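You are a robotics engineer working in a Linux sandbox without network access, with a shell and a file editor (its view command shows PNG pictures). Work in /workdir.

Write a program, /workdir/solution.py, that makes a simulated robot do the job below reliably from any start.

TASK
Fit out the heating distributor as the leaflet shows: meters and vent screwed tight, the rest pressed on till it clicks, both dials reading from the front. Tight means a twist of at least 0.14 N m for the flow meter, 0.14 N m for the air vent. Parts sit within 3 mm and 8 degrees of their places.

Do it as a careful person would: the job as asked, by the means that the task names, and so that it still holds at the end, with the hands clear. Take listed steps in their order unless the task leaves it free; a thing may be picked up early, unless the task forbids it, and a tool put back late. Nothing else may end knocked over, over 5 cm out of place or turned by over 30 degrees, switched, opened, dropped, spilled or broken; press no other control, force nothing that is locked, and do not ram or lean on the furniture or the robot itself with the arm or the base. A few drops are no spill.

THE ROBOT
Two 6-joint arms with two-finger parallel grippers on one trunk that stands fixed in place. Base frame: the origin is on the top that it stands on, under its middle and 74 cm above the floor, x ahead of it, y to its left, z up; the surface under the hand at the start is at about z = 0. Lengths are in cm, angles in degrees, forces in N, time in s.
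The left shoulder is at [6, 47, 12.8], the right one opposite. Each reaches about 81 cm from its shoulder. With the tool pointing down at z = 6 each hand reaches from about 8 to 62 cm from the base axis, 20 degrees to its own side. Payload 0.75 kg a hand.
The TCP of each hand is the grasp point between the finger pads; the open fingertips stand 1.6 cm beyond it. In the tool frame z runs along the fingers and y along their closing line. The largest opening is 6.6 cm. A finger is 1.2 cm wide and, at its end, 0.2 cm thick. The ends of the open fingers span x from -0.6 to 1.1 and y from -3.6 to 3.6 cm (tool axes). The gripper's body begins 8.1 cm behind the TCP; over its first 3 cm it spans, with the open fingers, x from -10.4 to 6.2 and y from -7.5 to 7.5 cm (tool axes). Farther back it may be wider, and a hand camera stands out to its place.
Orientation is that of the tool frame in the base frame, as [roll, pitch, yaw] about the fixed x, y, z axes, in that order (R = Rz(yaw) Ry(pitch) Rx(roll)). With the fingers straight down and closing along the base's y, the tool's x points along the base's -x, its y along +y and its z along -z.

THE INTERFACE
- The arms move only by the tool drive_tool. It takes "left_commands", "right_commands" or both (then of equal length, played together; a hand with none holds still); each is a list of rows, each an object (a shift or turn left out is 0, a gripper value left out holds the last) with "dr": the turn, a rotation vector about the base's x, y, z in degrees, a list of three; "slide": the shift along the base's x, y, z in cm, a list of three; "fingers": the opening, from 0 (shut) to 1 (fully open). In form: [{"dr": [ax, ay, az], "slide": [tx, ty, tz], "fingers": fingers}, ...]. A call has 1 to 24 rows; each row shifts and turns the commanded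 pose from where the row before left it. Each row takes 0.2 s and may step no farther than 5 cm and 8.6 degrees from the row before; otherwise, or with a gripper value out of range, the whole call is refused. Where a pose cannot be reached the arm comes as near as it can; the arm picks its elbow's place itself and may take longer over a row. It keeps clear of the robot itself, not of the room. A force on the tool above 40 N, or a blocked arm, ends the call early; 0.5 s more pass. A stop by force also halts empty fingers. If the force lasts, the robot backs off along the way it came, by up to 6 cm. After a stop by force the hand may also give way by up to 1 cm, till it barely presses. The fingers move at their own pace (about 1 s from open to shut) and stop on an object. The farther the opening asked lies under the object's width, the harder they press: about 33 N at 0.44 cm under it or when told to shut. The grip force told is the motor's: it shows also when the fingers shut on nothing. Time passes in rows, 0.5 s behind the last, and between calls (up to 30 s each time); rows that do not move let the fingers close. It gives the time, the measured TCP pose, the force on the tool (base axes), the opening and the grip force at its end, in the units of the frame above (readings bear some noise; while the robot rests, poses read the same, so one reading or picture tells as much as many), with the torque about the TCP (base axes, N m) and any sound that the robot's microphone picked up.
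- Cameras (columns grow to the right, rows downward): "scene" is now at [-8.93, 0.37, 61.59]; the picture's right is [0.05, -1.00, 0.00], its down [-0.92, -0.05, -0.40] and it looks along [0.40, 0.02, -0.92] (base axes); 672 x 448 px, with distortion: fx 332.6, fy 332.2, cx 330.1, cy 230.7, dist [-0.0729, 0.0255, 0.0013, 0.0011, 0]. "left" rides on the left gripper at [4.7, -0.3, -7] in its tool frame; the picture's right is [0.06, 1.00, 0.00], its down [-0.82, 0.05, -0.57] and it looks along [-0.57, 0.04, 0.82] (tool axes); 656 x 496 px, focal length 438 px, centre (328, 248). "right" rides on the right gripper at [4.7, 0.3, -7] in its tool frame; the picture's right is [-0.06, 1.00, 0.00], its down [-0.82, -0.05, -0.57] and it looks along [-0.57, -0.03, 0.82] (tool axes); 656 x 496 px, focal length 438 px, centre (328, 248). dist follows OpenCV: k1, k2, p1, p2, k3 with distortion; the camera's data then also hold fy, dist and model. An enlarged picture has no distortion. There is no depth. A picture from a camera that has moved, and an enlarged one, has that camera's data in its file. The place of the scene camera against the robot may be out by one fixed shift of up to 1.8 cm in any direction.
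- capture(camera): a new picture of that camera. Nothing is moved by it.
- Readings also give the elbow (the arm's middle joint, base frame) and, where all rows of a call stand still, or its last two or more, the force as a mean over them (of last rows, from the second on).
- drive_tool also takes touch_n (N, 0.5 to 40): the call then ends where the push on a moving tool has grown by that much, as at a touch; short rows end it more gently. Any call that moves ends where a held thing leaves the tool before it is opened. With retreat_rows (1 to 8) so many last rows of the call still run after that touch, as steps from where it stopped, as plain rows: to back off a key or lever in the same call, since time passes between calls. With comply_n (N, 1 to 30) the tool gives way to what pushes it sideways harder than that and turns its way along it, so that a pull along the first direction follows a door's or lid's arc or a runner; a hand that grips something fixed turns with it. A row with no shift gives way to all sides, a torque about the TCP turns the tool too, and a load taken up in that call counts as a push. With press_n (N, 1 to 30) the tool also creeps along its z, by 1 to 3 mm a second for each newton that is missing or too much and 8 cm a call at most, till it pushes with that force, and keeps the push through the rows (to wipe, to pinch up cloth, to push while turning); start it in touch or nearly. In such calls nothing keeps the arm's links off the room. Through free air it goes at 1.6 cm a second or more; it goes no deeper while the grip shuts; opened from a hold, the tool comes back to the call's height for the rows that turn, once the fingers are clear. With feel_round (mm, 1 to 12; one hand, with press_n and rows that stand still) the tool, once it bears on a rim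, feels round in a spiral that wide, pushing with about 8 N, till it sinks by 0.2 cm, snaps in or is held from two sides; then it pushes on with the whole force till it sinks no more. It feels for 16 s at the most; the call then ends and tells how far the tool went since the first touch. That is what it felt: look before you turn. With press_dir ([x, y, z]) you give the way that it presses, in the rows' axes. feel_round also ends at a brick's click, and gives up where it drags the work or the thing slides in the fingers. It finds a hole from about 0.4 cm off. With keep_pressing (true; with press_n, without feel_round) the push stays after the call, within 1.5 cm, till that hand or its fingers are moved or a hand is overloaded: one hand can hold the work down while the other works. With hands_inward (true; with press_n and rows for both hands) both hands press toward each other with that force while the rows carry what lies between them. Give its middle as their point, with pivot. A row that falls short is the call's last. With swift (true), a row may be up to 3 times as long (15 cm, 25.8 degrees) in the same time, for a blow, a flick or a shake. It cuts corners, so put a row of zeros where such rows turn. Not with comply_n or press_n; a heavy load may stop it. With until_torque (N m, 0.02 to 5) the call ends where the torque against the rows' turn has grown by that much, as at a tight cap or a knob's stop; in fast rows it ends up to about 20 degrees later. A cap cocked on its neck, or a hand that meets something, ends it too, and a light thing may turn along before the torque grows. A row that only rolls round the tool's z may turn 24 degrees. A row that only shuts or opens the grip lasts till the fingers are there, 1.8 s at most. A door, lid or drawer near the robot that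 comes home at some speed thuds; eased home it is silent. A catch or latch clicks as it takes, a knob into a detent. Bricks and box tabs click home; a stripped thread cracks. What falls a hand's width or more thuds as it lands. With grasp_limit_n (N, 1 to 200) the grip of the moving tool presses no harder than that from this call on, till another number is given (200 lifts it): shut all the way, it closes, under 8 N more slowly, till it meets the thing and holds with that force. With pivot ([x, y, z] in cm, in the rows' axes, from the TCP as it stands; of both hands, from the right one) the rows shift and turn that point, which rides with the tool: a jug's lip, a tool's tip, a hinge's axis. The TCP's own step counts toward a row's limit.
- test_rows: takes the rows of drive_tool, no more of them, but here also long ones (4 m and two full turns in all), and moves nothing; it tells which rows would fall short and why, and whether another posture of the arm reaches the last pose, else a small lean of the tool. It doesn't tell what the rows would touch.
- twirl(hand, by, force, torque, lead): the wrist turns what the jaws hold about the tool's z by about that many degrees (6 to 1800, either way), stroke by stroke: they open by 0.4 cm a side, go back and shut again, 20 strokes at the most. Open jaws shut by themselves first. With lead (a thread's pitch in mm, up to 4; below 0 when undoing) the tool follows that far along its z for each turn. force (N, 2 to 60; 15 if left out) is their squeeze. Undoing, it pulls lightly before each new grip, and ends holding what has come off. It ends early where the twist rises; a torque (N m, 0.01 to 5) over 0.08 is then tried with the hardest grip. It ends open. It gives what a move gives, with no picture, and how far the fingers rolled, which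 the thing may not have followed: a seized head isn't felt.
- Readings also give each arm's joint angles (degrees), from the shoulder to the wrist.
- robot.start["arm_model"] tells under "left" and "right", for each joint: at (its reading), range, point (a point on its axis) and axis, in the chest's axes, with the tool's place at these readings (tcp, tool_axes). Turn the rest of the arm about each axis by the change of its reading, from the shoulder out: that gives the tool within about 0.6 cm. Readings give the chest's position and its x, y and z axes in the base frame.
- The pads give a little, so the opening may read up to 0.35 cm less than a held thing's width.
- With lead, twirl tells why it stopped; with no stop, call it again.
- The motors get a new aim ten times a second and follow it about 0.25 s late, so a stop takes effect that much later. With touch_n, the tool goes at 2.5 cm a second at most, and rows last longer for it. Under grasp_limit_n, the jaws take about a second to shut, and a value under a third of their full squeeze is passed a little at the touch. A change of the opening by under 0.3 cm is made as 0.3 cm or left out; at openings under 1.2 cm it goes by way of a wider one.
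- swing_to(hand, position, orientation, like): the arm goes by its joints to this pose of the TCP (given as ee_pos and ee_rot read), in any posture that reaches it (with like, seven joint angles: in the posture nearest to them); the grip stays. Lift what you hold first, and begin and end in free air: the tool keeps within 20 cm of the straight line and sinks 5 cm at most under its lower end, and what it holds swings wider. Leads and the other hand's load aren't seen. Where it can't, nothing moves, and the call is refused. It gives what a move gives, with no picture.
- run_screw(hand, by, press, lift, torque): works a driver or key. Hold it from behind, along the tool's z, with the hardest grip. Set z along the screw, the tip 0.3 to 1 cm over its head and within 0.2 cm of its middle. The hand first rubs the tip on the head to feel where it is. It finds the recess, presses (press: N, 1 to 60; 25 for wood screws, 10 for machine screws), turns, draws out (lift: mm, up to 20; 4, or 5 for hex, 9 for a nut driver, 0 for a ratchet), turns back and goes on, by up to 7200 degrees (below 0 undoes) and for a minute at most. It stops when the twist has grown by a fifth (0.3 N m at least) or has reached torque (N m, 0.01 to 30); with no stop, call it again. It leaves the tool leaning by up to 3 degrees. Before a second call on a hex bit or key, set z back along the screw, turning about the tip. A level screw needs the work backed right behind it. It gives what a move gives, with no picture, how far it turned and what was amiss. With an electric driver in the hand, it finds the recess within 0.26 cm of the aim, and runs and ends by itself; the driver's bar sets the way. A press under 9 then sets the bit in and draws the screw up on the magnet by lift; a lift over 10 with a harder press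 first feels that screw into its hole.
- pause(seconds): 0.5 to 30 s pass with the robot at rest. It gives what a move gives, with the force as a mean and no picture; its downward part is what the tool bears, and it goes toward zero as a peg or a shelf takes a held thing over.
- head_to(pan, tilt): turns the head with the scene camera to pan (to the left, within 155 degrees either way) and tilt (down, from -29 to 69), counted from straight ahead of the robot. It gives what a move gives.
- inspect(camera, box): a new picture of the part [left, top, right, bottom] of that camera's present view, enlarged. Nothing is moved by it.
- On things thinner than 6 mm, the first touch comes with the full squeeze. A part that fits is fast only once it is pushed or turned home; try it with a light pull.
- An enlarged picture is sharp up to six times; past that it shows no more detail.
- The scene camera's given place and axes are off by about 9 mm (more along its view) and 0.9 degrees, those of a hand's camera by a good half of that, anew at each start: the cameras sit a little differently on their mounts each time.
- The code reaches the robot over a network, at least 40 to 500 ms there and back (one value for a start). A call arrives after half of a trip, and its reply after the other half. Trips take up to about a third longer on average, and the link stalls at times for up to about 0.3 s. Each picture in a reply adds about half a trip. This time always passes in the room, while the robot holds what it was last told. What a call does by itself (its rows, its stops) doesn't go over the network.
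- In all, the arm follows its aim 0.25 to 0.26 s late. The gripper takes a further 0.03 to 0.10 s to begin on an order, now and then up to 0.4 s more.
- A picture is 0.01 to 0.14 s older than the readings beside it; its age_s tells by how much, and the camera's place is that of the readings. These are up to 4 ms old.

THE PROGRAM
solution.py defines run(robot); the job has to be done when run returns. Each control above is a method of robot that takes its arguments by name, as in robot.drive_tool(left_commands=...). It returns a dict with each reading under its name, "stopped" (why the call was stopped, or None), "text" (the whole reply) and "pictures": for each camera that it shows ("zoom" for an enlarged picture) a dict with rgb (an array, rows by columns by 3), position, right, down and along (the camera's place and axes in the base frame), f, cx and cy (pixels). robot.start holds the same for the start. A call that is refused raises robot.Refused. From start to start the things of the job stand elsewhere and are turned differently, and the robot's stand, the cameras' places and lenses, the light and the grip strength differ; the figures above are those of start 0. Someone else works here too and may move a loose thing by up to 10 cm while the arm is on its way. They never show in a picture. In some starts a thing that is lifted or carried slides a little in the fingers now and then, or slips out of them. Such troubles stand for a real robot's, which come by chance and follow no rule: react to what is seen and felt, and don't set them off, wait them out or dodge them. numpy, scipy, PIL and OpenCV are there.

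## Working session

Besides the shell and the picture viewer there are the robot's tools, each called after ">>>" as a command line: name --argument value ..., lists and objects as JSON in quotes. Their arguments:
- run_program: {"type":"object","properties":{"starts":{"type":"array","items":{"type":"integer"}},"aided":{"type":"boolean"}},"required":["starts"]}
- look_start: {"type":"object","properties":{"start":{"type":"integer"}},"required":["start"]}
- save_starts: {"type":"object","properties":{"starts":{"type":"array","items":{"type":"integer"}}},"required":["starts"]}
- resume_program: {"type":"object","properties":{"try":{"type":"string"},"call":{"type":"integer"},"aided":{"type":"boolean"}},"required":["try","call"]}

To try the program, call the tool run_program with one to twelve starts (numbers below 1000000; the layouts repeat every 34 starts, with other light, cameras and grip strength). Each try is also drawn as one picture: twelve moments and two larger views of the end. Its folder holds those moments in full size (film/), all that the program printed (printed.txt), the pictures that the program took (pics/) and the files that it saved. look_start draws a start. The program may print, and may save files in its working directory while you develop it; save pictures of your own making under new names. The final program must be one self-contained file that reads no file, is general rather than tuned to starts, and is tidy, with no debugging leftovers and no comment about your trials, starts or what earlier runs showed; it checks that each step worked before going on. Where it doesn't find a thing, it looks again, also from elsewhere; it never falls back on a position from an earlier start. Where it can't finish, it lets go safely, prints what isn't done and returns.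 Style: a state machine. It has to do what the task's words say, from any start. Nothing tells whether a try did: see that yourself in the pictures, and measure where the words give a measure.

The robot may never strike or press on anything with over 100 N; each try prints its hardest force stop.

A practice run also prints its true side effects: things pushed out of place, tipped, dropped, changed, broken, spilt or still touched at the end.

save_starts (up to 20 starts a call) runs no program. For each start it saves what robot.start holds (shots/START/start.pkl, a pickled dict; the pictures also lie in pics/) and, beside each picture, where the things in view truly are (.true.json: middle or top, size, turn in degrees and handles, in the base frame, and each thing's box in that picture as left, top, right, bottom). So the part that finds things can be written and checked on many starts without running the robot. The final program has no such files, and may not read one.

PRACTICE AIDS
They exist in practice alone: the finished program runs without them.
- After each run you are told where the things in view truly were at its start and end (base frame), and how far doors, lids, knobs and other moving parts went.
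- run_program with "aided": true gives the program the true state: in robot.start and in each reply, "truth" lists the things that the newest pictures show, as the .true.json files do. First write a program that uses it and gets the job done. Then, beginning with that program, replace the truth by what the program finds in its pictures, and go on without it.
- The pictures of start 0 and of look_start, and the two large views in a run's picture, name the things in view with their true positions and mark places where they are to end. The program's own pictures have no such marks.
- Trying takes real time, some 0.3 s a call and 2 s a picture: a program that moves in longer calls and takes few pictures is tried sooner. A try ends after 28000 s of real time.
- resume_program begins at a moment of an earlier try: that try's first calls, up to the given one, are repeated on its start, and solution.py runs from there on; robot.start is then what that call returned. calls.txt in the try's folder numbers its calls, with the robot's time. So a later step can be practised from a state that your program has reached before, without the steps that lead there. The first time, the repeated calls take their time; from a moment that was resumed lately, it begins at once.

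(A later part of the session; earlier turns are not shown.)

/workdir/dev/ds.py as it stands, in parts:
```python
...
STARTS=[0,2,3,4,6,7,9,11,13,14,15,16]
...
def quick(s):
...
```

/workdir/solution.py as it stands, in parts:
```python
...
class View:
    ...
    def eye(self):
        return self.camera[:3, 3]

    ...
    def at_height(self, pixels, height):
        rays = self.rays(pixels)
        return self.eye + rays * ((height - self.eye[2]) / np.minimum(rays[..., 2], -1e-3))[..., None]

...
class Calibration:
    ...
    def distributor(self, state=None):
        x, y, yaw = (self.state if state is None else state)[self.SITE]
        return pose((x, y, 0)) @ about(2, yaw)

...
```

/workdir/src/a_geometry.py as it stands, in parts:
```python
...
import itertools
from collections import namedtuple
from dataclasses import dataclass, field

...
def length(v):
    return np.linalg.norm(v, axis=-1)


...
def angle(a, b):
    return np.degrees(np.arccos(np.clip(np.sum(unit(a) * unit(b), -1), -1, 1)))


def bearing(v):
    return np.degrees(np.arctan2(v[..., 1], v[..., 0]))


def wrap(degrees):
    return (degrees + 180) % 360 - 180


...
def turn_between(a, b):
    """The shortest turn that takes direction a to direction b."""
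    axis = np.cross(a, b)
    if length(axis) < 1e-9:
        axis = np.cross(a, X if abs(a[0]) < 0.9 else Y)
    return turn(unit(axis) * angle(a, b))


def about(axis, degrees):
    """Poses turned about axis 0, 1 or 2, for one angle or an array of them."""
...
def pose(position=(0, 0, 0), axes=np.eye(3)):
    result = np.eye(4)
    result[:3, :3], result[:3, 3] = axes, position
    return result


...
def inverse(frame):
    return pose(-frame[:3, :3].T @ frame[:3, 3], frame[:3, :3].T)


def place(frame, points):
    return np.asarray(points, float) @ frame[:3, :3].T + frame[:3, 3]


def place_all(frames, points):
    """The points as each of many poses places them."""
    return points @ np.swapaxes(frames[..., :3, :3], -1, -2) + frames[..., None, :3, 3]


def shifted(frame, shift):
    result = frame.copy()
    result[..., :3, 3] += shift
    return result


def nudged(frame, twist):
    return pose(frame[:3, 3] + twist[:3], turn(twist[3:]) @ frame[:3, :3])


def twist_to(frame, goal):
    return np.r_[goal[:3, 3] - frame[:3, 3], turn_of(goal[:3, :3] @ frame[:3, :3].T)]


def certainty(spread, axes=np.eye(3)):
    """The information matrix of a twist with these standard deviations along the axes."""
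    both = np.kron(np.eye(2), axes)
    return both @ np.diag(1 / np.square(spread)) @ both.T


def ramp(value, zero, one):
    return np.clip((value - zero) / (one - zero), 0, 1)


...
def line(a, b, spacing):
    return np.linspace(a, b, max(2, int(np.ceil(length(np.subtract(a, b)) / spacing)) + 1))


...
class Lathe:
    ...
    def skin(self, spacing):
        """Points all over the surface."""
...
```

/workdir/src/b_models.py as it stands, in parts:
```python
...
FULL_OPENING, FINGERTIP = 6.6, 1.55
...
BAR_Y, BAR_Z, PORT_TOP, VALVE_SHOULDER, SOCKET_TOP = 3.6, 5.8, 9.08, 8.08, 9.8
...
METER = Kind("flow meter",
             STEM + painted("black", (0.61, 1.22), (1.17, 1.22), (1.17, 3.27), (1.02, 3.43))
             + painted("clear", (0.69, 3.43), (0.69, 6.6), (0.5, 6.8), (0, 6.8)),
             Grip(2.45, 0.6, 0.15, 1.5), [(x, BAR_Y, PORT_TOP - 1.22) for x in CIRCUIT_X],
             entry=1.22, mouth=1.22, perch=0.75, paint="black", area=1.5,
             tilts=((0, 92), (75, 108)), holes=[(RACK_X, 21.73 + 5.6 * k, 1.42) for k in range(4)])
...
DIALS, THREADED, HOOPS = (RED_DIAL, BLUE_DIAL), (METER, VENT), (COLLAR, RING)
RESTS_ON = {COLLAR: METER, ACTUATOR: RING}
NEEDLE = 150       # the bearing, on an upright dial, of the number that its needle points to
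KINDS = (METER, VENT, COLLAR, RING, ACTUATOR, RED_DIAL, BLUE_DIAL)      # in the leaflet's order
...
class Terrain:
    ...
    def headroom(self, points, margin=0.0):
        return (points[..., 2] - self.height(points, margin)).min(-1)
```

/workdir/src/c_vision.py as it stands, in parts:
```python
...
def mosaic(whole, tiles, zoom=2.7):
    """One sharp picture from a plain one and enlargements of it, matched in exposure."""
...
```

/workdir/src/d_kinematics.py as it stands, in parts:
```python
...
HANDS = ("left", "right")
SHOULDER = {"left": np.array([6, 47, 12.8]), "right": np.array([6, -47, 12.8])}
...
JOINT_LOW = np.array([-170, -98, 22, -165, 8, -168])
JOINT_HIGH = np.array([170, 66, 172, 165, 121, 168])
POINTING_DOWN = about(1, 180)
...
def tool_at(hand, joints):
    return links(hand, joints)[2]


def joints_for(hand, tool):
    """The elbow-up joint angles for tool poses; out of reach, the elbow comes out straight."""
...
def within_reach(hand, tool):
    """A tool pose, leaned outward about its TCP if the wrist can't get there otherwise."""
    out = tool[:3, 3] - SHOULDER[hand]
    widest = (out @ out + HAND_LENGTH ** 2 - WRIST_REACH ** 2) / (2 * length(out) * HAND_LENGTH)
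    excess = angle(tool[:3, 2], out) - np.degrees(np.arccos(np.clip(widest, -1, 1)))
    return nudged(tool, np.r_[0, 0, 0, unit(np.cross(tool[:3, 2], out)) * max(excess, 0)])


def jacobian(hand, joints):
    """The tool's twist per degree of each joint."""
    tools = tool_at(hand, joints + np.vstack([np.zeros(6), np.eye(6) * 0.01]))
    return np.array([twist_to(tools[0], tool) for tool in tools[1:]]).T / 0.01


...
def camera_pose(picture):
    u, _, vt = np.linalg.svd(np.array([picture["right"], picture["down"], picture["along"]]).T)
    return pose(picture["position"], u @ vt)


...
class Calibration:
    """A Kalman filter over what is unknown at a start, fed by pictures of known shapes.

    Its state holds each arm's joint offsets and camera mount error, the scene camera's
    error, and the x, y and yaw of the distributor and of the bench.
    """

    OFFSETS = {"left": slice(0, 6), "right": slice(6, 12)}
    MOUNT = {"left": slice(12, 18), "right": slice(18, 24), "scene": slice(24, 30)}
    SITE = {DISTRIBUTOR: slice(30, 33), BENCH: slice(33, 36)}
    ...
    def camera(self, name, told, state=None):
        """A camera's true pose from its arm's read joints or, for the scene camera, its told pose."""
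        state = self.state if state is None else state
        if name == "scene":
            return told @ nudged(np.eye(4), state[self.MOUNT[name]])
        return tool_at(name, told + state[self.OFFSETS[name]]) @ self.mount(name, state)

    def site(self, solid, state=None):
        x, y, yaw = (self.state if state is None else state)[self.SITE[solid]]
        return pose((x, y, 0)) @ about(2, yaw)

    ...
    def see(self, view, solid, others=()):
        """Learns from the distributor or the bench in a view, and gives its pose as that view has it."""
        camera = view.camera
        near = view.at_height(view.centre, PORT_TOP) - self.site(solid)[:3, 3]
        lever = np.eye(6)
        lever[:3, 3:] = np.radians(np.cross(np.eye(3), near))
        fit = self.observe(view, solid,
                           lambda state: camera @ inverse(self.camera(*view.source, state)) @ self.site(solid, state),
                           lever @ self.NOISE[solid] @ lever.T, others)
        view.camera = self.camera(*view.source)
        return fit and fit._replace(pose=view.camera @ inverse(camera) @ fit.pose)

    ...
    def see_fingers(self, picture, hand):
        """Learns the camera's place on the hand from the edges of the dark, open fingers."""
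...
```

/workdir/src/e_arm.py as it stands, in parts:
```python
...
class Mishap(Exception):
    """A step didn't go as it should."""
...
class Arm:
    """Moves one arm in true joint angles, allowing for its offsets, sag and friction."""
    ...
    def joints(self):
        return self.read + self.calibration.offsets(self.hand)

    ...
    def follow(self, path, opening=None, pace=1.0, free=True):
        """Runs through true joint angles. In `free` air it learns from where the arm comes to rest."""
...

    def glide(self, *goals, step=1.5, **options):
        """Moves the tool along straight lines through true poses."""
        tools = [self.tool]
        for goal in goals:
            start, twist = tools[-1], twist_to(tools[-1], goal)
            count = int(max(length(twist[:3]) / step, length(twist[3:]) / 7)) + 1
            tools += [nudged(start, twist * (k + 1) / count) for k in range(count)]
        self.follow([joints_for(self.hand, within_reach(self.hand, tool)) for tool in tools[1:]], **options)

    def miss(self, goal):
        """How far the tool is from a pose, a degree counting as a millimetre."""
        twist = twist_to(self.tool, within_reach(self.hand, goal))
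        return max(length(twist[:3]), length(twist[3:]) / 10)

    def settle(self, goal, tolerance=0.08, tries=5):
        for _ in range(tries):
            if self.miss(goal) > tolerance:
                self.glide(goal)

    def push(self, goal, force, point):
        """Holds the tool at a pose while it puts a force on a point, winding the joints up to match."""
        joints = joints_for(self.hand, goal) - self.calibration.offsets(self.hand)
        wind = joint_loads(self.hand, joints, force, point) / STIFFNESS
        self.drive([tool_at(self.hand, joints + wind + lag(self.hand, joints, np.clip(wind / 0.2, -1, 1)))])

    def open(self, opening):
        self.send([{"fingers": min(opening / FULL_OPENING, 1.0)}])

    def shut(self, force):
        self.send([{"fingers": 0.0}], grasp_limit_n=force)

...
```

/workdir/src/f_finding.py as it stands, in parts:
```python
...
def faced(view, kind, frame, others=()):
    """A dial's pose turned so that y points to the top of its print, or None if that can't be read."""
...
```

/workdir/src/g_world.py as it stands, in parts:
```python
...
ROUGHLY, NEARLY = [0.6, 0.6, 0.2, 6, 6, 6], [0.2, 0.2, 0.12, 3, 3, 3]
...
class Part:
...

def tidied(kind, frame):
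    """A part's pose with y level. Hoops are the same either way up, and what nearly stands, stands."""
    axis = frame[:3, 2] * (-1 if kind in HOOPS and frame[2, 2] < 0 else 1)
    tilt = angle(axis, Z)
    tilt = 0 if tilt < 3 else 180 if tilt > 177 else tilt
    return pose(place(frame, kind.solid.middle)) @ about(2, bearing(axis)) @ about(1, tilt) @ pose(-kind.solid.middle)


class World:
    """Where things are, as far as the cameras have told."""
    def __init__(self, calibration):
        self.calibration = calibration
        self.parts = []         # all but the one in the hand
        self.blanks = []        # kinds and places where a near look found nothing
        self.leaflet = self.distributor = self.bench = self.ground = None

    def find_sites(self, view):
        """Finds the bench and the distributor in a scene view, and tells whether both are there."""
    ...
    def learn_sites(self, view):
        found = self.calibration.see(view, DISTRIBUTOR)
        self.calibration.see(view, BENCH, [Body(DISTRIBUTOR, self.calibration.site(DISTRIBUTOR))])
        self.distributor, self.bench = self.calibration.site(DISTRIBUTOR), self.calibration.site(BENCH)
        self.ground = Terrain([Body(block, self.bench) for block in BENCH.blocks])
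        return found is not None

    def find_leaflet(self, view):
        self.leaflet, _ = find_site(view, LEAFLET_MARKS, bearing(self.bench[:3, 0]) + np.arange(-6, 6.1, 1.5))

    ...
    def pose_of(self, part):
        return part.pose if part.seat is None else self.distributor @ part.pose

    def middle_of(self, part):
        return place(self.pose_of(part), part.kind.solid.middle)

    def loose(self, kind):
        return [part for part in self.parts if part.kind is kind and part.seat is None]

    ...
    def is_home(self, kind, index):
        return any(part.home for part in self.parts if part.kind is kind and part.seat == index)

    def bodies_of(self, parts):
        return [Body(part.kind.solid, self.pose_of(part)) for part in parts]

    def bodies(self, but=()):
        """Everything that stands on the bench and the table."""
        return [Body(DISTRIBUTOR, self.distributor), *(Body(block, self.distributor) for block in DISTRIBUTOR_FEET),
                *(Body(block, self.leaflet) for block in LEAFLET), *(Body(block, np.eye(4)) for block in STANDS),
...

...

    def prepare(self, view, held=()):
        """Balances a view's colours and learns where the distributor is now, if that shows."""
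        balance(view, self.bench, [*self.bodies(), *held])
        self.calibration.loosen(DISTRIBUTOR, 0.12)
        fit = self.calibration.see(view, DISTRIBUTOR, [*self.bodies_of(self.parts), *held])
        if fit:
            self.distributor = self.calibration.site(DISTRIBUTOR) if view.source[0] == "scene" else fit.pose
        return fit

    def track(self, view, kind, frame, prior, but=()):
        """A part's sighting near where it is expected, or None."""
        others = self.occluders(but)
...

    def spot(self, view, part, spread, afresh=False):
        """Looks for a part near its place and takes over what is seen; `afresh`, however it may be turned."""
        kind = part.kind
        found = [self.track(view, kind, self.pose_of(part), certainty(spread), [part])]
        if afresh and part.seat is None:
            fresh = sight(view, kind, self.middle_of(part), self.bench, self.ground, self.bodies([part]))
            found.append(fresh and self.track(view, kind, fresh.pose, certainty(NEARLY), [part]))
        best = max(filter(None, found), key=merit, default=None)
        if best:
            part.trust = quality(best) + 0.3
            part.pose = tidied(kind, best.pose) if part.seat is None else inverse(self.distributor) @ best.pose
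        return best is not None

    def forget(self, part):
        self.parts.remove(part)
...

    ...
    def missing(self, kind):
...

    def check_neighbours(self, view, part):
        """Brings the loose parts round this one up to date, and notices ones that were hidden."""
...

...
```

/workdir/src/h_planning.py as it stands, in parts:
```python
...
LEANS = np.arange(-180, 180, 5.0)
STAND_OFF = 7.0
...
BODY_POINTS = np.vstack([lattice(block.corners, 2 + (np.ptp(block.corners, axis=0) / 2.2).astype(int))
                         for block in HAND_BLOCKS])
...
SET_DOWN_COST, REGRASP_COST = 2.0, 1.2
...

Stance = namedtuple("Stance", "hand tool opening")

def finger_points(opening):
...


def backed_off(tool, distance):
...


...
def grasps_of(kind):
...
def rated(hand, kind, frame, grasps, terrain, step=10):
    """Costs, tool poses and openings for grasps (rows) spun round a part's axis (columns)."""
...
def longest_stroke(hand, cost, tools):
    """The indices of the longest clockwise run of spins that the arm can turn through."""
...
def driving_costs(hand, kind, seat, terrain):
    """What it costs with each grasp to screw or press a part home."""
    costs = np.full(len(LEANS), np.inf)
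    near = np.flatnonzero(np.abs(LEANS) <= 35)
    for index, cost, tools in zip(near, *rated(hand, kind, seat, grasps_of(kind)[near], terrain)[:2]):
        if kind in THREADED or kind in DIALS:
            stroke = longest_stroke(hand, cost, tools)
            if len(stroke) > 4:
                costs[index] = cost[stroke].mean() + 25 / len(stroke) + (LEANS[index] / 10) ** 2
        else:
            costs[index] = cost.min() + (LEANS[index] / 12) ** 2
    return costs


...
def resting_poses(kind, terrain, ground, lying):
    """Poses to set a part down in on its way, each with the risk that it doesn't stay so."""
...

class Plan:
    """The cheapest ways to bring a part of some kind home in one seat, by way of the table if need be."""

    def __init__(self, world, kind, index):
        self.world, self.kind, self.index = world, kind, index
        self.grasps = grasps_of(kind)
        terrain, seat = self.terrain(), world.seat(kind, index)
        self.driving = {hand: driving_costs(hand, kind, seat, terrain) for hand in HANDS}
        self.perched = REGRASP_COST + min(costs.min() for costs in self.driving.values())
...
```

```bash
cd /workdir && grep -h -i -o "[^|]*short[^|]*" runs/*/log.txt runs/*/printed.txt runs/*/calls.txt 2>/dev/null | cut -c1-260 | sort | uniq -c | sort -rn | head -5
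python3 - <<'EOF'
def sub(f,a,b):
    s=open(f).read(); assert s.count(a)==1,(f,a,s.count(a)); open(f,'w').write(s.replace(a,b))
sub('src/a_geometry.py','''def certainty(spread, axes=np.eye(3)):
    """The information matrix of a twist with these standard deviations along the axes."""
    both = np.kron(np.eye(2), axes)
    return both @ np.diag(1 / np.square(spread)) @ both.T
''','''def lever(offset):
    """Turns a twist about the origin into the same twist about a point at this offset."""
    return np.block([[np.eye(3), np.radians(np.cross(np.eye(3), offset)).T], [np.zeros((3, 3)), np.eye(3)]])


def certainty(spread, axes=np.eye(3), pivot=(0, 0, 0)):
    """The information matrix of a twist with these standard deviations along the axes at the pivot."""
    to_pivot = np.kron(np.eye(2), axes.T) @ lever(pivot)
    return to_pivot.T @ np.diag(1 / np.square(spread)) @ to_pivot
''')
sub('src/d_kinematics.py','''        near = view.at_height(view.centre, PORT_TOP) - self.site(solid)[:3, 3]
        lever = np.eye(6)
        lever[:3, 3:] = np.radians(np.cross(np.eye(3), near))
''','''        to_origin = lever(self.site(solid)[:3, 3] - view.at_height(view.centre, PORT_TOP))
''')
sub('src/d_kinematics.py','lever @ self.NOISE[solid] @ lever.T','to_origin @ self.NOISE[solid] @ to_origin.T')
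sub('src/d_kinematics.py','''def jacobian(hand, joints):''','''def joints_toward(hand, tool):
    """Joint angles for a tool pose, or for one near it that the arm can take up."""
    return np.clip(joints_for(hand, within_reach(hand, tool)), JOINT_LOW, JOINT_HIGH)


def straight(hand, start, goal):
    """Joint angles that lead the tool along a straight line."""
    twist = twist_to(start, goal)
    count = int(max(length(twist[:3]) / 2, length(twist[3:]) / 7)) + 1
    return [joints_toward(hand, nudged(start, twist * (k + 1) / count)) for k in range(count)]


def jacobian(hand, joints):''')
s=open('src/e_arm.py').read()
a=s.index('    def glide('); b=s.index('    def miss(')
s=s[:a]+'''    def glide(self, *goals, **options):
        """Moves the tool along straight lines through true poses."""
        legs = zip((self.tool, *goals), goals)
        self.follow([joints for start, goal in legs for joints in straight(self.hand, start, goal)], **options)

'''+s[b:]
open('src/e_arm.py','w').write(s)
sub('src/g_world.py','def prepare(self, view, held=()):','def prepare(self, view):')
sub('src/g_world.py','[*self.bodies(), *held])','self.bodies())')
sub('src/g_world.py','[*self.bodies_of(self.parts), *held])','self.bodies_of(self.parts))')
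sub('src/g_world.py',"self.parts = []         # all but the one in the hand","self.parts = []")
sub('src/g_world.py','''        found = [self.track(view, kind, self.pose_of(part), certainty(spread), [part])]
''','''        frame = self.pose_of(part)
        found = [self.track(view, kind, frame, certainty(spread, pivot=frame[:3, :3] @ kind.solid.middle), [part])]
''')
s=open('src/h_planning.py').read()
s=s[:s.index('class Plan:')]+'''def squared_up(grasp):
    """The same grasp, spun so that the fingers close along the part's y."""
    return about(2, 90 - bearing(grasp[:3, 1])) @ grasp


class Plan:
    """The cheapest ways to bring a part of some kind home in one seat, by way of the table if need be."""

    def __init__(self, world, kind, index):
        self.world, self.kind, self.index, self.grasps = world, kind, index, grasps_of(kind)
        terrain = self.terrain()
        self.driving = {hand: driving_costs(hand, kind, self.seat, terrain) for hand in HANDS}
        self.regrasp = REGRASP_COST + min(costs.min() for costs in self.driving.values())
        self.finishing = {hand: np.minimum(self.driving[hand] + (np.inf if kind in TURNED else 0), self.regrasp)
                          for hand in HANDS}
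        self.onward = {hand: rated(hand, kind, self.seat, self.grasps, terrain, 20)[0].min(1) + self.finishing[hand]
                       for hand in HANDS}
        self.spots = []
        if not world.seated(kind, index):
            self.add_spots(terrain, any(part.pose[2, 2] < 0.5 for part in world.loose(kind)))

    @property
    def seat(self):
        return self.world.seat(self.kind, self.index)

    def terrain(self, part=None):
        return self.world.terrain([part, self.world.seated(self.kind, self.index)])

    def add_spots(self, terrain, lying):
        """Works out what it costs to go on from each place where a part could be set down."""
        poses = resting_poses(self.kind, terrain, self.world.ground, lying)
        costs = np.reshape([[rated(hand, self.kind, frame, self.grasps, terrain, 30)[0].min(1) for hand in HANDS]
                            for frame, _ in poses], (len(poses), len(HANDS), len(LEANS)))
        direct = onward = np.array([self.onward[hand] for hand in HANDS])
        for _ in range(3):
            values = np.add((costs + onward).min((1, 2)), [risk for _, risk in poses]) + SET_DOWN_COST
            onward = np.minimum(direct, (costs + values[:, None, None]).min(0, initial=np.inf))
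        self.onward = dict(zip(HANDS, onward))
        self.spots = [(frame, value) for (frame, _), value in zip(poses, values) if np.isfinite(value)]

    def best_pick(self, part, arms):
        """The cheapest way to take hold of a part, with the cost of all that follows."""
        terrain, frame, choices = self.terrain(part), self.world.grasp_frame(part), []
        for hand, arm in arms.items():
            cost, tools, opening = rated(hand, self.kind, frame, self.grasps, terrain)
            cost += (self.onward if part.seat is None else self.driving)[hand][:, None]
            cost += 0.3 * ramp(np.abs(joints_for(hand, tools) - arm.joints).max(-1), 5, 40)
            best = np.unravel_index(cost.argmin(), cost.shape)
            choices.append(Stance(cost[best], hand, tools[best], opening[best]))
        return min(choices, key=lambda stance: stance.cost)

    def best_drop(self, part, arm, grasp, seat_allowed=True):
        """The cheapest place for a held part: the part's pose there, whether that's the seat, and the stance."""
        terrain, choices = self.terrain(part), []
        targets = [(self.seat, self.finishing[arm.hand][nearest_lean(grasp)], True)] if seat_allowed else []
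        targets += [(frame, value, False) for frame, value in self.spots
                    if terrain.headroom(place(frame, self.kind.solid.skin(0.5)), 0.8) > -0.1]
        for frame, value, is_seat in targets:
            (cost,), (tools,), (opening,) = rated(arm.hand, self.kind, frame, grasp[None], terrain)
            cost += value + 0.3 * ramp(np.abs(joints_for(arm.hand, tools) - arm.joints).max(-1), 5, 40)
            best = cost.argmin()
            choices.append((Stance(cost[best], arm.hand, tools[best], opening[best]), is_seat))
        return min(choices, key=lambda choice: choice[0].cost, default=(Stance(np.inf, None, None, None), False))

    def best_stroke(self, part):
        """The hand, the grasp, the clockwise run of spins and the opening to turn a seated part with."""
        hand = min(HANDS, key=lambda hand: self.driving[hand].min())
        grasp = self.grasps[self.driving[hand].argmin()]
        (cost,), (tools,), (opening,) = rated(hand, self.kind, self.seat, grasp[None], self.terrain(part))
        run = longest_stroke(hand, cost, tools)
        return hand, grasp, 10.0 * (run[0] - np.arange(len(run))), opening[run].min()


def nearest_lean(grasp):
    return np.abs(wrap(LEANS - np.degrees(np.arctan2(grasp[2, 0], -grasp[2, 2])))).argmin()


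def way(hand, joints, goal, points, terrain):
    """A path of joint angles to a tool pose that keeps these points of the hand clear, as low as may be."""
    start, choices = tool_at(hand, joints), []
    for height, detour in itertools.product((0, 5, 8, 11, 14, 17, 20, 24, 28), (False, True)):
        up, over = (shifted(tool, Z * max(0, height - place(tool, points)[:, 2].min())) for tool in (start, goal))
        stops = [joints_toward(hand, up), joints_toward(hand, over)]
        if detour:
            middle = (stops[0] + stops[1]) / 2
            bent = joints_for(hand, pose((*SHOULDER[hand][:2], height + 4)) @ pose(36 * X) @ POINTING_DOWN)
            stops.insert(1, np.r_[middle[0], bent[1:5], middle[5]])
        trail = np.vstack([line(a, b, 2.5) for a, b in zip(stops, stops[1:])])
        room = terrain.headroom(place_all(tool_at(hand, trail), points), 1.4).min()
        choices.append((room, [*straight(hand, start, up), *stops[1:], *straight(hand, over, goal)]))
        if room > 1.5:
            break
    return max(choices, key=lambda choice: choice[0])[1]


def looking_at(hand, point, distance, spin=0, lean=0):
    """A tool pose from which the hand's camera sees a point, leaning outward."""
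    facing = pose(point) @ about(2, bearing(np.subtract(point, SHOULDER[hand])) + spin) @ about(1, -lean)
    return within_reach(hand, facing @ POINTING_DOWN @ pose((0.3 * distance - 4.7, 0, 7 - 0.95 * distance)))


'''
s=s.replace('Stance = namedtuple("Stance", "hand tool opening")','Stance = namedtuple("Stance", "cost hand tool opening")')
s=s.replace('if kind in THREADED or kind in DIALS:','if kind in TURNED:')
open('src/h_planning.py','w').write(s)
sub('src/b_models.py','RESTS_ON =','TURNED = THREADED + DIALS\nRESTS_ON =')
sub('src/g_world.py','''    def loose(self, kind):''','''    def grasp_frame(self, part):
        """The pose to grasp a part at: square on its seat, or else no lower than on the ground."""
        if part.seat is not None:
            return self.seat(part.kind, part.seat) @ pose(Z * np.clip(rise_of(part), 0, part.kind.entry))
        holes = place(self.bench, np.reshape(part.kind.holes, (-1, 3)))
        if np.any(length(holes - part.pose[:3, 3]) < 0.9):
            return part.pose
        sunk = -self.ground.headroom(place(part.pose, part.kind.solid.skin(0.5)), -0.4)
        return shifted(part.pose, Z * np.clip(sunk, 0, 0.25))

    def loose(self, kind):''')
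sub('src/g_world.py','''def tidied(kind, frame):''','''def rise_of(part):
    """How far a seated part is over home."""
    return part.pose[2, 3] - part.kind.seats[part.seat][2]


def tidied(kind, frame):''')
EOF
cat > src/i_job.py <<'EOF'
# ------------------------------------------------------------------- the job

PARKED = {hand: pose((26, SHOULDER[hand][1], 26)) @ POINTING_DOWN for hand in HANDS}
FIRM_GRIP, SCREW_GRIP = 200, 16     # N; the lighter grip slips at a twist that is tight but safe
TIGHT = 0.185                       # N m as read: the 0.14 asked for, and the wrist's own friction
LEAD, THREAD = 0.15 / 360, 1080     # cm for each degree, and degrees until a thread is home
MOST_SETBACKS = 8


class Job:
    """The state machine. Each state is a method that returns the next one."""

    def __init__(self, robot):
        self.robot = robot
        self.calibration = Calibration(robot.start)
        self.world = World(self.calibration)
        self.arms = {hand: Arm(robot, hand, self.calibration) for hand in HANDS}
        self.arm = self.arms["left"]        # the one at work; the other is parked
        self.task = None                    # the kind and the seat that are being worked on
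        self.plan = self.part = self.stance = None
        self.grasp = None                   # the tool's pose in the frame of the part that it holds
        self.setbacks = Counter()

    def run(self):
        state = self.get_bearings
        while state:
            try:
                state = state()
            except (Mishap, self.robot.Refused) as mishap:
                state = self.after(state, mishap)

    def after(self, state, mishap):
        print(f"{state.__name__}: {mishap}")
        self.setbacks[self.task] += 1
        if self.setbacks[self.task] > MOST_SETBACKS + 4 or state == self.finish:
            return self.report if state == self.finish else self.finish
        return self.get_bearings if self.world.leaflet is None else self.recover

    # ---- means

    def travel(self, goal, opening=None):
        """Takes the hand and what it holds over everything else to a pose."""
        points = [BODY_POINTS, finger_points(max(self.arm.opening, opening or 0))[::2]]
        if self.grasp is not None:
            points.append(place(inverse(self.grasp), self.part.kind.solid.skin(1.0)))
        terrain = self.world.terrain([self.part] if self.grasp is not None else [])
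        self.arm.follow(way(self.arm.hand, self.arm.joints, goal, np.vstack(points), terrain), opening)

    def park(self):
        if self.arm.miss(PARKED[self.arm.hand]) > 4:
            self.travel(PARKED[self.arm.hand])

    def use(self, hand):
        if hand != self.arm.hand:
            self.park()
            self.arm = self.arms[hand]

    def look(self):
        view = self.arm.look()
        if self.grasp is not None and self.part.seat is None:
            self.part.pose = self.arm.tool @ inverse(self.grasp)
        self.world.prepare(view)
        return view

    def scene(self, pan=0):
        """A sharp view of the whole table from the head."""
        self.robot.head_to(pan=pan, tilt=62)
        whole = self.robot.capture(camera="scene")["pictures"]["scene"]
        tiles = [self.robot.inspect(camera="scene", box=[left, top, left + 224, top + 149])["pictures"]["zoom"]
                 for top in (80, 229) for left in (0, 224, 448)]
        return self.calibration.view(mosaic(whole, tiles), "scene", camera_pose(whole))

    def survey(self):
        self.park()
        view = self.scene()
        self.world.prepare(view)
        self.world.survey(view)
        return view

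    def holds_part(self):
        return -0.45 < self.arm.opening - 2 * self.part.kind.radius < 0.15

    def check_hold(self, view, slack):
        """Sees how the part lies in the fingers. It may have slid by about `slack` cm."""
        if not self.holds_part():
            raise Mishap(f"the {self.part.kind.name} isn't between the fingers")
        tool = self.arm.tool
        frame = tool @ inverse(self.grasp)
        prior = certainty([slack, 0.04, slack, 1.0, 18 * slack, 1.0], tool[:3, :3], place(tool, Z) - frame[:3, 3])
        sighting = self.world.track(view, self.part.kind, frame, prior, [self.part])
        if sighting:
            self.grasp = squared_up(inverse(sighting.pose) @ tool)
            self.part.pose = tool @ inverse(self.grasp)
        return sighting is not None

    def let_go(self, seat=None):
        """Opens the hand, backs off and looks."""
        arm, part = self.arm, self.part
        if part.seat is None:
            part.pose, part.seat = arm.tool @ inverse(self.grasp), seat
            part.pose = tidied(part.kind, part.pose) if seat is None else inverse(self.world.distributor) @ part.pose
        self.grasp = None
        arm.open(self.stance.opening)
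        arm.glide(backed_off(arm.tool, 1.5), backed_off(arm.tool, STAND_OFF))
        return self.look()

    def is_open(self, kind, index):
        below = kind not in RESTS_ON or self.world.is_home(RESTS_ON[kind], index)
        return below and not self.world.is_home(kind, index) and self.setbacks[kind, index] <= MOST_SETBACKS

    # ---- states

    def get_bearings(self):
        """Finds the furniture and the parts, and learns the errors of cameras and joints."""
        world = self.world
        for hand, arm in self.arms.items():
            self.calibration.see_fingers(self.robot.start["pictures"][hand], hand)
            arm.follow([joints_for(hand, PARKED[hand])])
        for pan in (0, 12, -12):
            scene = self.scene(pan)
            if world.find_sites(scene):
                break
        else:
            print("The distributor can't be found.")
            return self.report
        world.survey(scene)
        for hand, side in zip(HANDS, (1, -1)):
            self.use(hand)
            middle = world.distributor[:3, 3] + 8 * Z
            for shift, distance, spin, lean in (((0, 5), 25, 0, 10), ((0, 7), 20, 45, 0), ((-2, 3), 20, -40, 20)):
                self.travel(looking_at(hand, middle + (shift[0], side * shift[1], 0), distance, spin, lean))
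                world.learn_sites(self.arm.look())
            self.travel(looking_at(hand, (30, side * 32, 1), 32))
            world.learn_sites(self.arm.look())
        scene.camera = self.calibration.camera(*scene.source)
        world.learn_sites(scene)
        world.find_leaflet(scene)
        world.parts.clear()
        world.survey(scene)
        return self.choose

    def choose(self):
        """Takes up the next seat in the leaflet's order, and the part that is easiest to bring there."""
        world = self.world
        if not (self.task and self.is_open(*self.task)):
            tasks = [(kind, index) for kind in KINDS for index in range(len(kind.seats)) if self.is_open(kind, index)]
            if not tasks:
                return self.finish
            kind = tasks[0][0]
            supply = SHOULDER["left" if sum(part.pose[1, 3] for part in world.loose(kind)) > 0 else "right"]
            self.task = max((task for task in tasks if task[0] is kind),
                            key=lambda task: length(world.seat(*task)[:3, 3] - supply))
        seated = world.seated(*self.task)
        parts = [seated] if seated else world.loose(self.task[0])
        if not parts:
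            return self.search
        self.plan = Plan(world, *self.task)
        choices = [(self.plan.best_pick(part, self.arms), part) for part in parts]
        self.stance, self.part = min(choices, key=lambda choice: choice[0].cost - choice[1].trust)
        if np.isinf(self.stance.cost):
            self.part = None
            self.survey()
            raise Mishap(f"no way to take hold of a {self.task[0].name}")
        return self.turn if seated and seated.kind in TURNED else self.approach

    def search(self):
        """Looks for a part from the head, and then with the hands from all over the table."""
        world, kind = self.world, self.task[0]
        self.survey()
        tour = [(hand, (x, side * y, 1)) for hand, side in zip(HANDS, (1, -1))
                for x, y in ((46, 44), (47, 26), (43, 7), (24, 8), (10, 22), (28, 30), (30, 52))]
        for hand, point in tour[::1 if kind in (METER, *HOOPS) else -1]:
            if world.loose(kind):
                return self.choose
            self.use(hand)
            self.travel(looking_at(hand, point, 30), FULL_OPENING)
            world.survey(self.look(), [kind for kind in KINDS if world.missing(kind) > 0], known=list(world.parts))
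        if not world.loose(kind):
            self.setbacks[self.task] += 4
        return self.choose

    def approach(self):
        """Hovers over the part and looks at it from near by."""
        for _ in range(3):
            self.use(self.stance.hand)
            self.travel(backed_off(self.stance.tool, STAND_OFF), self.stance.opening)
            view = self.look()
            if not self.world.spot(view, self.part, ROUGHLY, afresh=True):
                return self.lost
            self.world.check_neighbours(view, self.part)
            self.stance = self.plan.best_pick(self.part, self.arms)
            if np.isinf(self.stance.cost):
                break
            if self.stance.hand == self.arm.hand and self.arm.miss(backed_off(self.stance.tool, STAND_OFF)) < 2:
                return self.pick
        raise Mishap(f"no way to take hold of this {self.part.kind.name}")

    def lost(self):
        self.world.forget(self.part)
        self.part = None
        self.setbacks[self.task] += 0.7
        self.survey()
        return self.choose

    def pick(self):
        arm, world, part = self.arm, self.world, self.part
        before = world.grasp_frame(part)
        arm.glide(backed_off(self.stance.tool, STAND_OFF - 1), backed_off(self.stance.tool, 3),
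                  opening=self.stance.opening)
        if not world.spot(self.look(), part, NEARLY):
            raise Mishap(f"the {part.kind.name} isn't where it was")
        frame = world.grasp_frame(part)
        grip = part.kind.grip.height * Z
        goal = shifted(pose(axes=turn_between(before[:3, 2], frame[:3, 2])) @ shifted(self.stance.tool, -place(before, grip)),
                       place(frame, grip))
        self.close_on(goal, frame, FIRM_GRIP)
        if part.seat is not None:
            return self.press
        arm.glide(shifted(arm.tool, 3 * Z), pace=0.5)
        self.check_hold(self.look(), 0.2)
        return self.carry

    def close_on(self, goal, frame, force):
        """Takes hold of the part, whose pose is `frame`, with the tool at the goal."""
        arm = self.arm
        if arm.miss(goal) > 1:
            arm.glide(backed_off(goal, 0.9))
            arm.glide(goal, pace=0.4)
        if arm.miss(goal) > 0.6:
            raise Mishap("something is in the fingers' way")
        arm.settle(goal, 0.1, 3)
        tool = arm.tool
        arm.shut(force)
        if not self.holds_part():
            raise Mishap(f"the fingers didn't close on the {self.part.kind.name}")
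        self.grasp = squared_up(inverse(frame) @ tool)
        if self.part.seat is None:
            self.grasp[1, 3] = 0

    def carry(self):
        """Brings the held part over its seat, or over a place on the table to take it anew from."""
        kind = self.part.kind
        for attempt in range(4):
            self.stance, is_seat = self.plan.best_drop(self.part, self.arm, self.grasp, self.is_open(*self.task))
            if np.isinf(self.stance.cost):
                return self.put_away
            over = shifted(self.stance.tool, Z * (kind.entry + 1.5 if is_seat else 2.5))
            if attempt and self.arm.miss(over) < 1.5:
                return self.perch if is_seat else self.set_down
            self.travel(over)
            self.check_hold(self.look(), 0.35)
        return self.put_away

    def put_away(self):
        """Sets a part down that can't go on as it is held, on any bare place that suits the grasp."""
        self.setbacks[self.task] += 1
        kind = self.part.kind
        self.plan.spots = resting_poses(kind, self.plan.terrain(self.part), self.world.ground, True)
        self.stance, _ = self.plan.best_drop(self.part, self.arm, self.grasp, False)
        if np.isinf(self.stance.cost):
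            raise Mishap(f"no place to set the {kind.name} down")
        self.travel(shifted(self.stance.tool, 2.5 * Z))
        return self.set_down

    def set_down(self):
        goal = self.stance.tool
        self.arm.glide(shifted(goal, 0.6 * Z))
        self.arm.settle(shifted(goal, 0.5 * Z), 0.15, 2)
        self.arm.glide(shifted(goal, -0.15 * Z), pace=0.2, free=False)
        self.setbacks[self.task] += 0.6
        return self.choose if self.world.spot(self.let_go(), self.part, ROUGHLY, afresh=True) else self.lost

    def over_seat(self, rise):
        """The tool's pose with the held part square over its seat, spun as the stance has it."""
        seat = self.plan.seat
        spin = bearing(seat[:3, :3].T @ self.stance.tool[:3, 1]) - 90
        return seat @ pose(Z * rise) @ about(2, spin) @ self.grasp

    def rise(self):
        return place(inverse(self.plan.seat) @ self.arm.tool @ inverse(self.grasp), (0, 0, 0))[2]

    def perch(self):
        """Lowers the held part into its seat."""
        arm, kind = self.arm, self.part.kind
        arm.sounds = ""
        arm.glide(self.over_seat(kind.entry + 0.5), self.over_seat(kind.mouth + 0.5))
        for _ in range(3):
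            self.check_hold(self.look(), 0.15)
            arm.settle(self.over_seat(kind.mouth + 0.3), 0.07)
            arm.glide(self.over_seat(kind.mouth - 0.5), pace=0.2, free=False)
            if self.rise() > kind.mouth - 0.25:
                low = self.over_seat(kind.mouth - 0.6)
                circle = [shifted(low, about(2, spin)[:3, 0] * 0.25) for spin in range(0, 405, 45)]
                arm.glide(*circle, low, free=False)
            if self.rise() < kind.mouth - 0.25:
                break
            arm.glide(self.over_seat(kind.mouth + 0.5))
        else:
            raise Mishap(f"the {kind.name} doesn't go into its seat")
        arm.glide(self.over_seat(0.1), pace=0.2, free=False)
        if self.plan.finishing[arm.hand][nearest_lean(self.grasp)] < self.plan.regrasp:
            return self.press
        self.ease_off()
        return self.choose if self.check_seated(self.let_go(self.plan.index)) else self.lost

    def ease_off(self):
        self.arm.push(self.arm.tool, 0 * Z, self.arm.tool[:3, 3])

    def check_seated(self, view):
        """Looks at a part that was let go on its seat; one that lies askew there counts as loose."""
        part, world = self.part, self.world
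        if not world.spot(view, part, [0.15, 0.15, 0.3, 4, 4, 4]):
            return False
        aside = length(part.pose[:2, 3] - part.kind.seats[part.seat][:2])
        if aside > 0.45 or angle(part.pose[:3, 2], Z) > 14 or rise_of(part) > part.kind.mouth + 0.1:
            part.pose, part.seat = tidied(part.kind, world.pose_of(part)), None
            self.setbacks[self.task] += 1
        return True

    def press(self):
        """Pushes the held part straight down, harder and harder, until it clicks."""
        arm, part = self.arm, self.part
        goal, point = self.over_seat(0.05), self.plan.seat[:3, 3] + part.kind.mouth * Z
        for force in (6, 11, 16, 20, 24, 28):
            clicked = "snap" in arm.sounds
            arm.push(goal, -force * Z, point)
            if clicked:
                break
        clicked = "snap" in arm.sounds
        self.ease_off()
        seen = self.check_seated(self.let_go(self.plan.index))
        part.home = clicked and part.seat is not None
        if not part.home:
            self.setbacks[self.task] += 1
        return self.choose if seen or clicked else self.lost

    def turn(self):
        """Comes to a part that rests in its seat and has to be turned."""
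        hand, grasp, spins, opening = self.plan.best_stroke(self.part)
        self.use(hand)
        self.stroke = grasp, spins
        self.stance = Stance(0, hand, self.world.grasp_frame(self.part) @ about(2, spins[0]) @ grasp, opening)
        return self.screw if self.part.kind in THREADED else self.face

    def come_to(self, spin):
        """Hovers over the seated part at this spin and looks at it."""
        self.travel(backed_off(self.world.grasp_frame(self.part) @ about(2, spin) @ self.stroke[0], STAND_OFF - 2),
                    self.stance.opening)
        view = self.look()
        return view if self.check_seated(view) and self.part.seat is not None else None

    def sweep(self, frame, grasp, start, end, lead=0.0, **options):
        """Spins the hand about a part's axis."""
        spins = line([start], [end], 7.4)[1:, 0]
        self.arm.follow([joints_toward(self.arm.hand, frame @ pose(Z * lead * (spin - start)) @ about(2, spin) @ grasp)
                         for spin in spins], **options)

    def screw(self):
        """Screws the part in stroke by stroke, until the fingers slip on it at a tight twist."""
        arm, part, (grasp, spins) = self.arm, self.part, self.stroke
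        if not self.come_to(spins[0]):
            return self.lost if part.seat is not None else self.choose
        rise, squeeze, tight = np.clip(rise_of(part), 0, part.kind.perch), SCREW_GRIP, 0
        while tight < 2:
            if part.turned > 2.5 * THREAD:
                part.turned = 0
                raise Mishap(f"the {part.kind.name} doesn't get tight")
            frame, spin = self.plan.seat @ pose(Z * rise), spins[0]
            self.close_on(frame @ about(2, spin) @ grasp, frame, squeeze + 4 * (part.turned > 1.4 * THREAD))
            held = about(2, -spin) @ inverse(frame) @ arm.tool
            while spin > spins[-1] and tight < 2:
                step = min(12 if tight else 30 if part.turned > THREAD - 130 else 80, spin - spins[-1])
                self.sweep(self.plan.seat @ pose(Z * (rise - 0.1)), held, spin, spin - step, LEAD, free=False)
                spin, rise, part.turned = spin - step, max(rise - LEAD * step, 0), part.turned + step
                tight = tight + 1 if arm.torque[2] > TIGHT else 0
            if tight < 2:
                self.grasp = None
                arm.open(self.stance.opening)
                self.sweep(self.plan.seat @ pose(Z * rise), grasp, spin, spins[0])
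                self.look()
        self.check_seated(self.let_go())
        part.home = part.seat is not None and rise_of(part) < 0.3
        if not part.home:
            raise Mishap(f"the {part.kind.name} is tight but not home")
        return self.choose

    def misturn(self, view):
        """By how much the seated dial has to be turned to read from the front, or None."""
        frame = faced(view, self.part.kind, self.world.pose_of(self.part))
        return None if frame is None else wrap(bearing(self.plan.seat[:3, 0]) - bearing(frame[:3, 0]))

    def face(self):
        """Turns a dial in its socket until it reads from the front, and keeps hold of it."""
        arm, part, (grasp, spins) = self.arm, self.part, self.stroke
        middle, half = spins.mean(), np.ptp(spins) / 2
        spin = middle
        for _ in range(6):
            view = self.come_to(spin)
            if not view:
                return self.lost if part.seat is not None else self.choose
            wrong = self.misturn(view)
            if wrong is None:
                spin = middle + half * (0.6 if spin <= middle else -0.6)
                continue
            step = np.clip(wrong, -2 * half, 2 * half)
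            start = np.clip(middle - step / 2, middle - half, middle + half)
            frame = self.world.grasp_frame(part)
            self.sweep(frame, backed_off(grasp, STAND_OFF - 2), spin, start)
            self.close_on(frame @ about(2, start) @ grasp, frame, FIRM_GRIP)
            held, spin = about(2, -start) @ inverse(frame) @ arm.tool, start + step
            self.sweep(frame, held, start, spin, free=False)
            wrong = self.misturn(self.look())
            if wrong is not None and abs(wrong) < 12:
                self.stance = self.stance._replace(tool=frame @ about(2, spin + wrong) @ held)
                arm.sounds = ""
                return self.press
            self.let_go()
        raise Mishap(f"the {part.kind.name} can't be turned to the front")

    def recover(self):
        """Gets the hand clear after a mishap, and takes stock."""
        arm = self.arm
        if self.grasp is not None and self.holds_part() and self.part.seat is None:
            arm.glide(shifted(arm.tool, Z * (self.part.kind.entry + 1)), pace=0.5)
            self.check_hold(self.look(), 0.5)
            return self.carry if self.setbacks[self.task] % 3 < 2 else self.put_away
        dropped = self.grasp is not None and self.part.seat is None
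        self.grasp = None
        if self.part in self.world.parts:
            arm.open(max(arm.opening, 2 * self.part.kind.radius + 0.8))
            arm.glide(backed_off(arm.tool, 4), pace=0.5)
        return self.lost if dropped else self.choose

    def finish(self):
        for hand in HANDS:
            self.use(hand)
            self.park()
        return self.report

    def report(self):
        undone = [f"{kind.name} {index + 1}" for kind in KINDS for index in range(len(kind.seats))
                  if not self.world.is_home(kind, index)]
        print("Not done: " + ", ".join(undone) if undone else "The distributor is fitted out.")


def run(robot):
    Job(robot).run()
EOF
sed -i 's/from collections import namedtuple/from collections import Counter, namedtuple/; s/from dataclasses import dataclass, field/from dataclasses import dataclass/' src/a_geometry.py
./mk.sh && wc -l solution.py
cat > dev/t_plan.py <<'EOF'
from ds import *
class FA:
    def __init__(s,h): s.hand=h; s.joints=joints_for(h,PARKED[h])
def world_of(s):
    d,cal,v,hv=quick(s); W=World(cal); W.learn_sites(v); W.find_leaflet(v); W.survey(v); return W
def lean_of(frame,tool): return LEANS[nearest_lean(inverse(frame)@tool)]
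if __name__=='__main__':
  for s in [int(a) for a in sys.argv[1:]] or STARTS:
    W=world_of(s); arms={h:FA(h) for h in HANDS}; out=[]; t0=time.time(); n=0
    for kind in KINDS:
        supply=SHOULDER["left" if sum(p.pose[1,3] for p in W.loose(kind))>0 else "right"]
        for i in sorted(range(len(kind.seats)),key=lambda i:-length(W.seat(kind,i)[:3,3]-supply)):
            txt=kind.name.split()[-1][:3]+':'
            for step in range(5):
                if not W.loose(kind): txt+='none'; break
                P=Plan(W,kind,i); n+=1; st,part=min([(P.best_pick(p,arms),p) for p in W.loose(kind)],key=lambda c:c[0].cost)
                if np.isinf(st.cost): txt+='INF(%s tilt %d)'%(W.middle_of(part)[:2].round(),angle(part.pose[:3,2],Z)); W.parts.remove(part); break
                g=squared_up(inverse(W.grasp_frame(part))@st.tool); d,seat=P.best_drop(part,arms[st.hand],g)
                txt+='%s%d[%d/%d]'%(st.hand[0].upper(),round(st.cost),angle(st.tool[:3,2],-Z),angle(d.tool[:3,2],-Z) if d.tool is not None else -1)
                if np.isinf(d.cost): txt+='NODROP'; W.parts.remove(part); break
                if seat:
                    W.parts.remove(part); h=min(HANDS,key=lambda h:P.driving[h].min()); l=LEANS[P.driving[h].argmin()]
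                    txt+='!' if P.finishing[st.hand][nearest_lean(g)]<P.regrasp else h[0]+('%d'%l if l else '')
                    if kind in TURNED: txt+='(%d)'%np.ptp(P.best_stroke(None)[2])
                    break
                part.pose=tidied(kind,d.tool@inverse(g)); txt+='>' if part.pose[2,2]>0.9 else '~'
            W.parts.append(Part(kind,pose(kind.seats[i]),seat=i,home=True)); out.append(txt)
    print(s,'%.0fs/%d'%(time.time()-t0,n),' '.join(out))
EOF
cd dev && export OMP_NUM_THREADS=1 && python3 t_plan.py 0
```

```text
      1 left hand would fall short: row 1, 2 (row 1: the arm is stretched; short by 30.8 cm and 0.0 degrees; no clear posture reaches the last pose from here) ['stopped', 'text', 'left hand would fall short', 'pictures']
2072 solution.pyTraceback (most recent call last):
  File "/workdir/dev/t_plan.py", line 16, in <module>
    P=Plan(W,kind,i); n+=1; st,part=min([(P.best_pick(p,arms),p) for p in W.loose(kind)],key=lambda c:c[0].cost)
  File "/workdir/src/h_planning.py", line 145, in __init__
    self.add_spots(terrain, any(part.pose[2, 2] < 0.5 for part in world.loose(kind)))
    ~~~~~~~~~~~~~~^^^^^^^^^^^^^^^^^^^^^^^^^^^^^^^^^^^^^^^^^^^^^^^^^^^^^^^^^^^^^^^^^^^
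  File "/workdir/src/h_planning.py", line 156, in add_spots
    poses = resting_poses(self.kind, terrain, self.world.ground, lying)
  File "/workdir/src/h_planning.py", line 118, in resting_poses
    found = [(pose(point), risk) for point in flat_spots(terrain, ground, kind.radius + 1.2)]
                                              ~~~~~~~~~~^^^^^^^^^^^^^^^^^^^^^^^^^^^^^^^^^^^^
  File "/workdir/src/h_planning.py", line 104, in flat_spots
    ring = np.vstack([about(2, np.arange(0, 360, 10))[:, :3, 0] * radius for radius in line(0, reach, 0.5)])
                                                                                       ~~~~^^^^^^^^^^^^^^^
  File "/workdir/src/a_geometry.py", line 126, in line
    return np.linspace(a, b, max(2, int(np.ceil(length(np.subtract(a, b)) / spacing)) + 1))
                                                ~~~~~~^^^^^^^^^^^^^^^^^^^
  File "/workdir/src/a_geometry.py", line 21, in length
    return np.linalg.norm(v, axis=-1)
           ~~~~~~~~~~~~~~^^^^^^^^^^^^
    return sqrt(add.reduce(s, axis=axis, keepdims=keepdims))
                ~~~~~~~~~~^^^^^^^^^^^^^^^^^^^^^^^^^^^^^^^^^
numpy.exceptions.AxisError: axis -1 is out of bounds for array of dimension 0
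```

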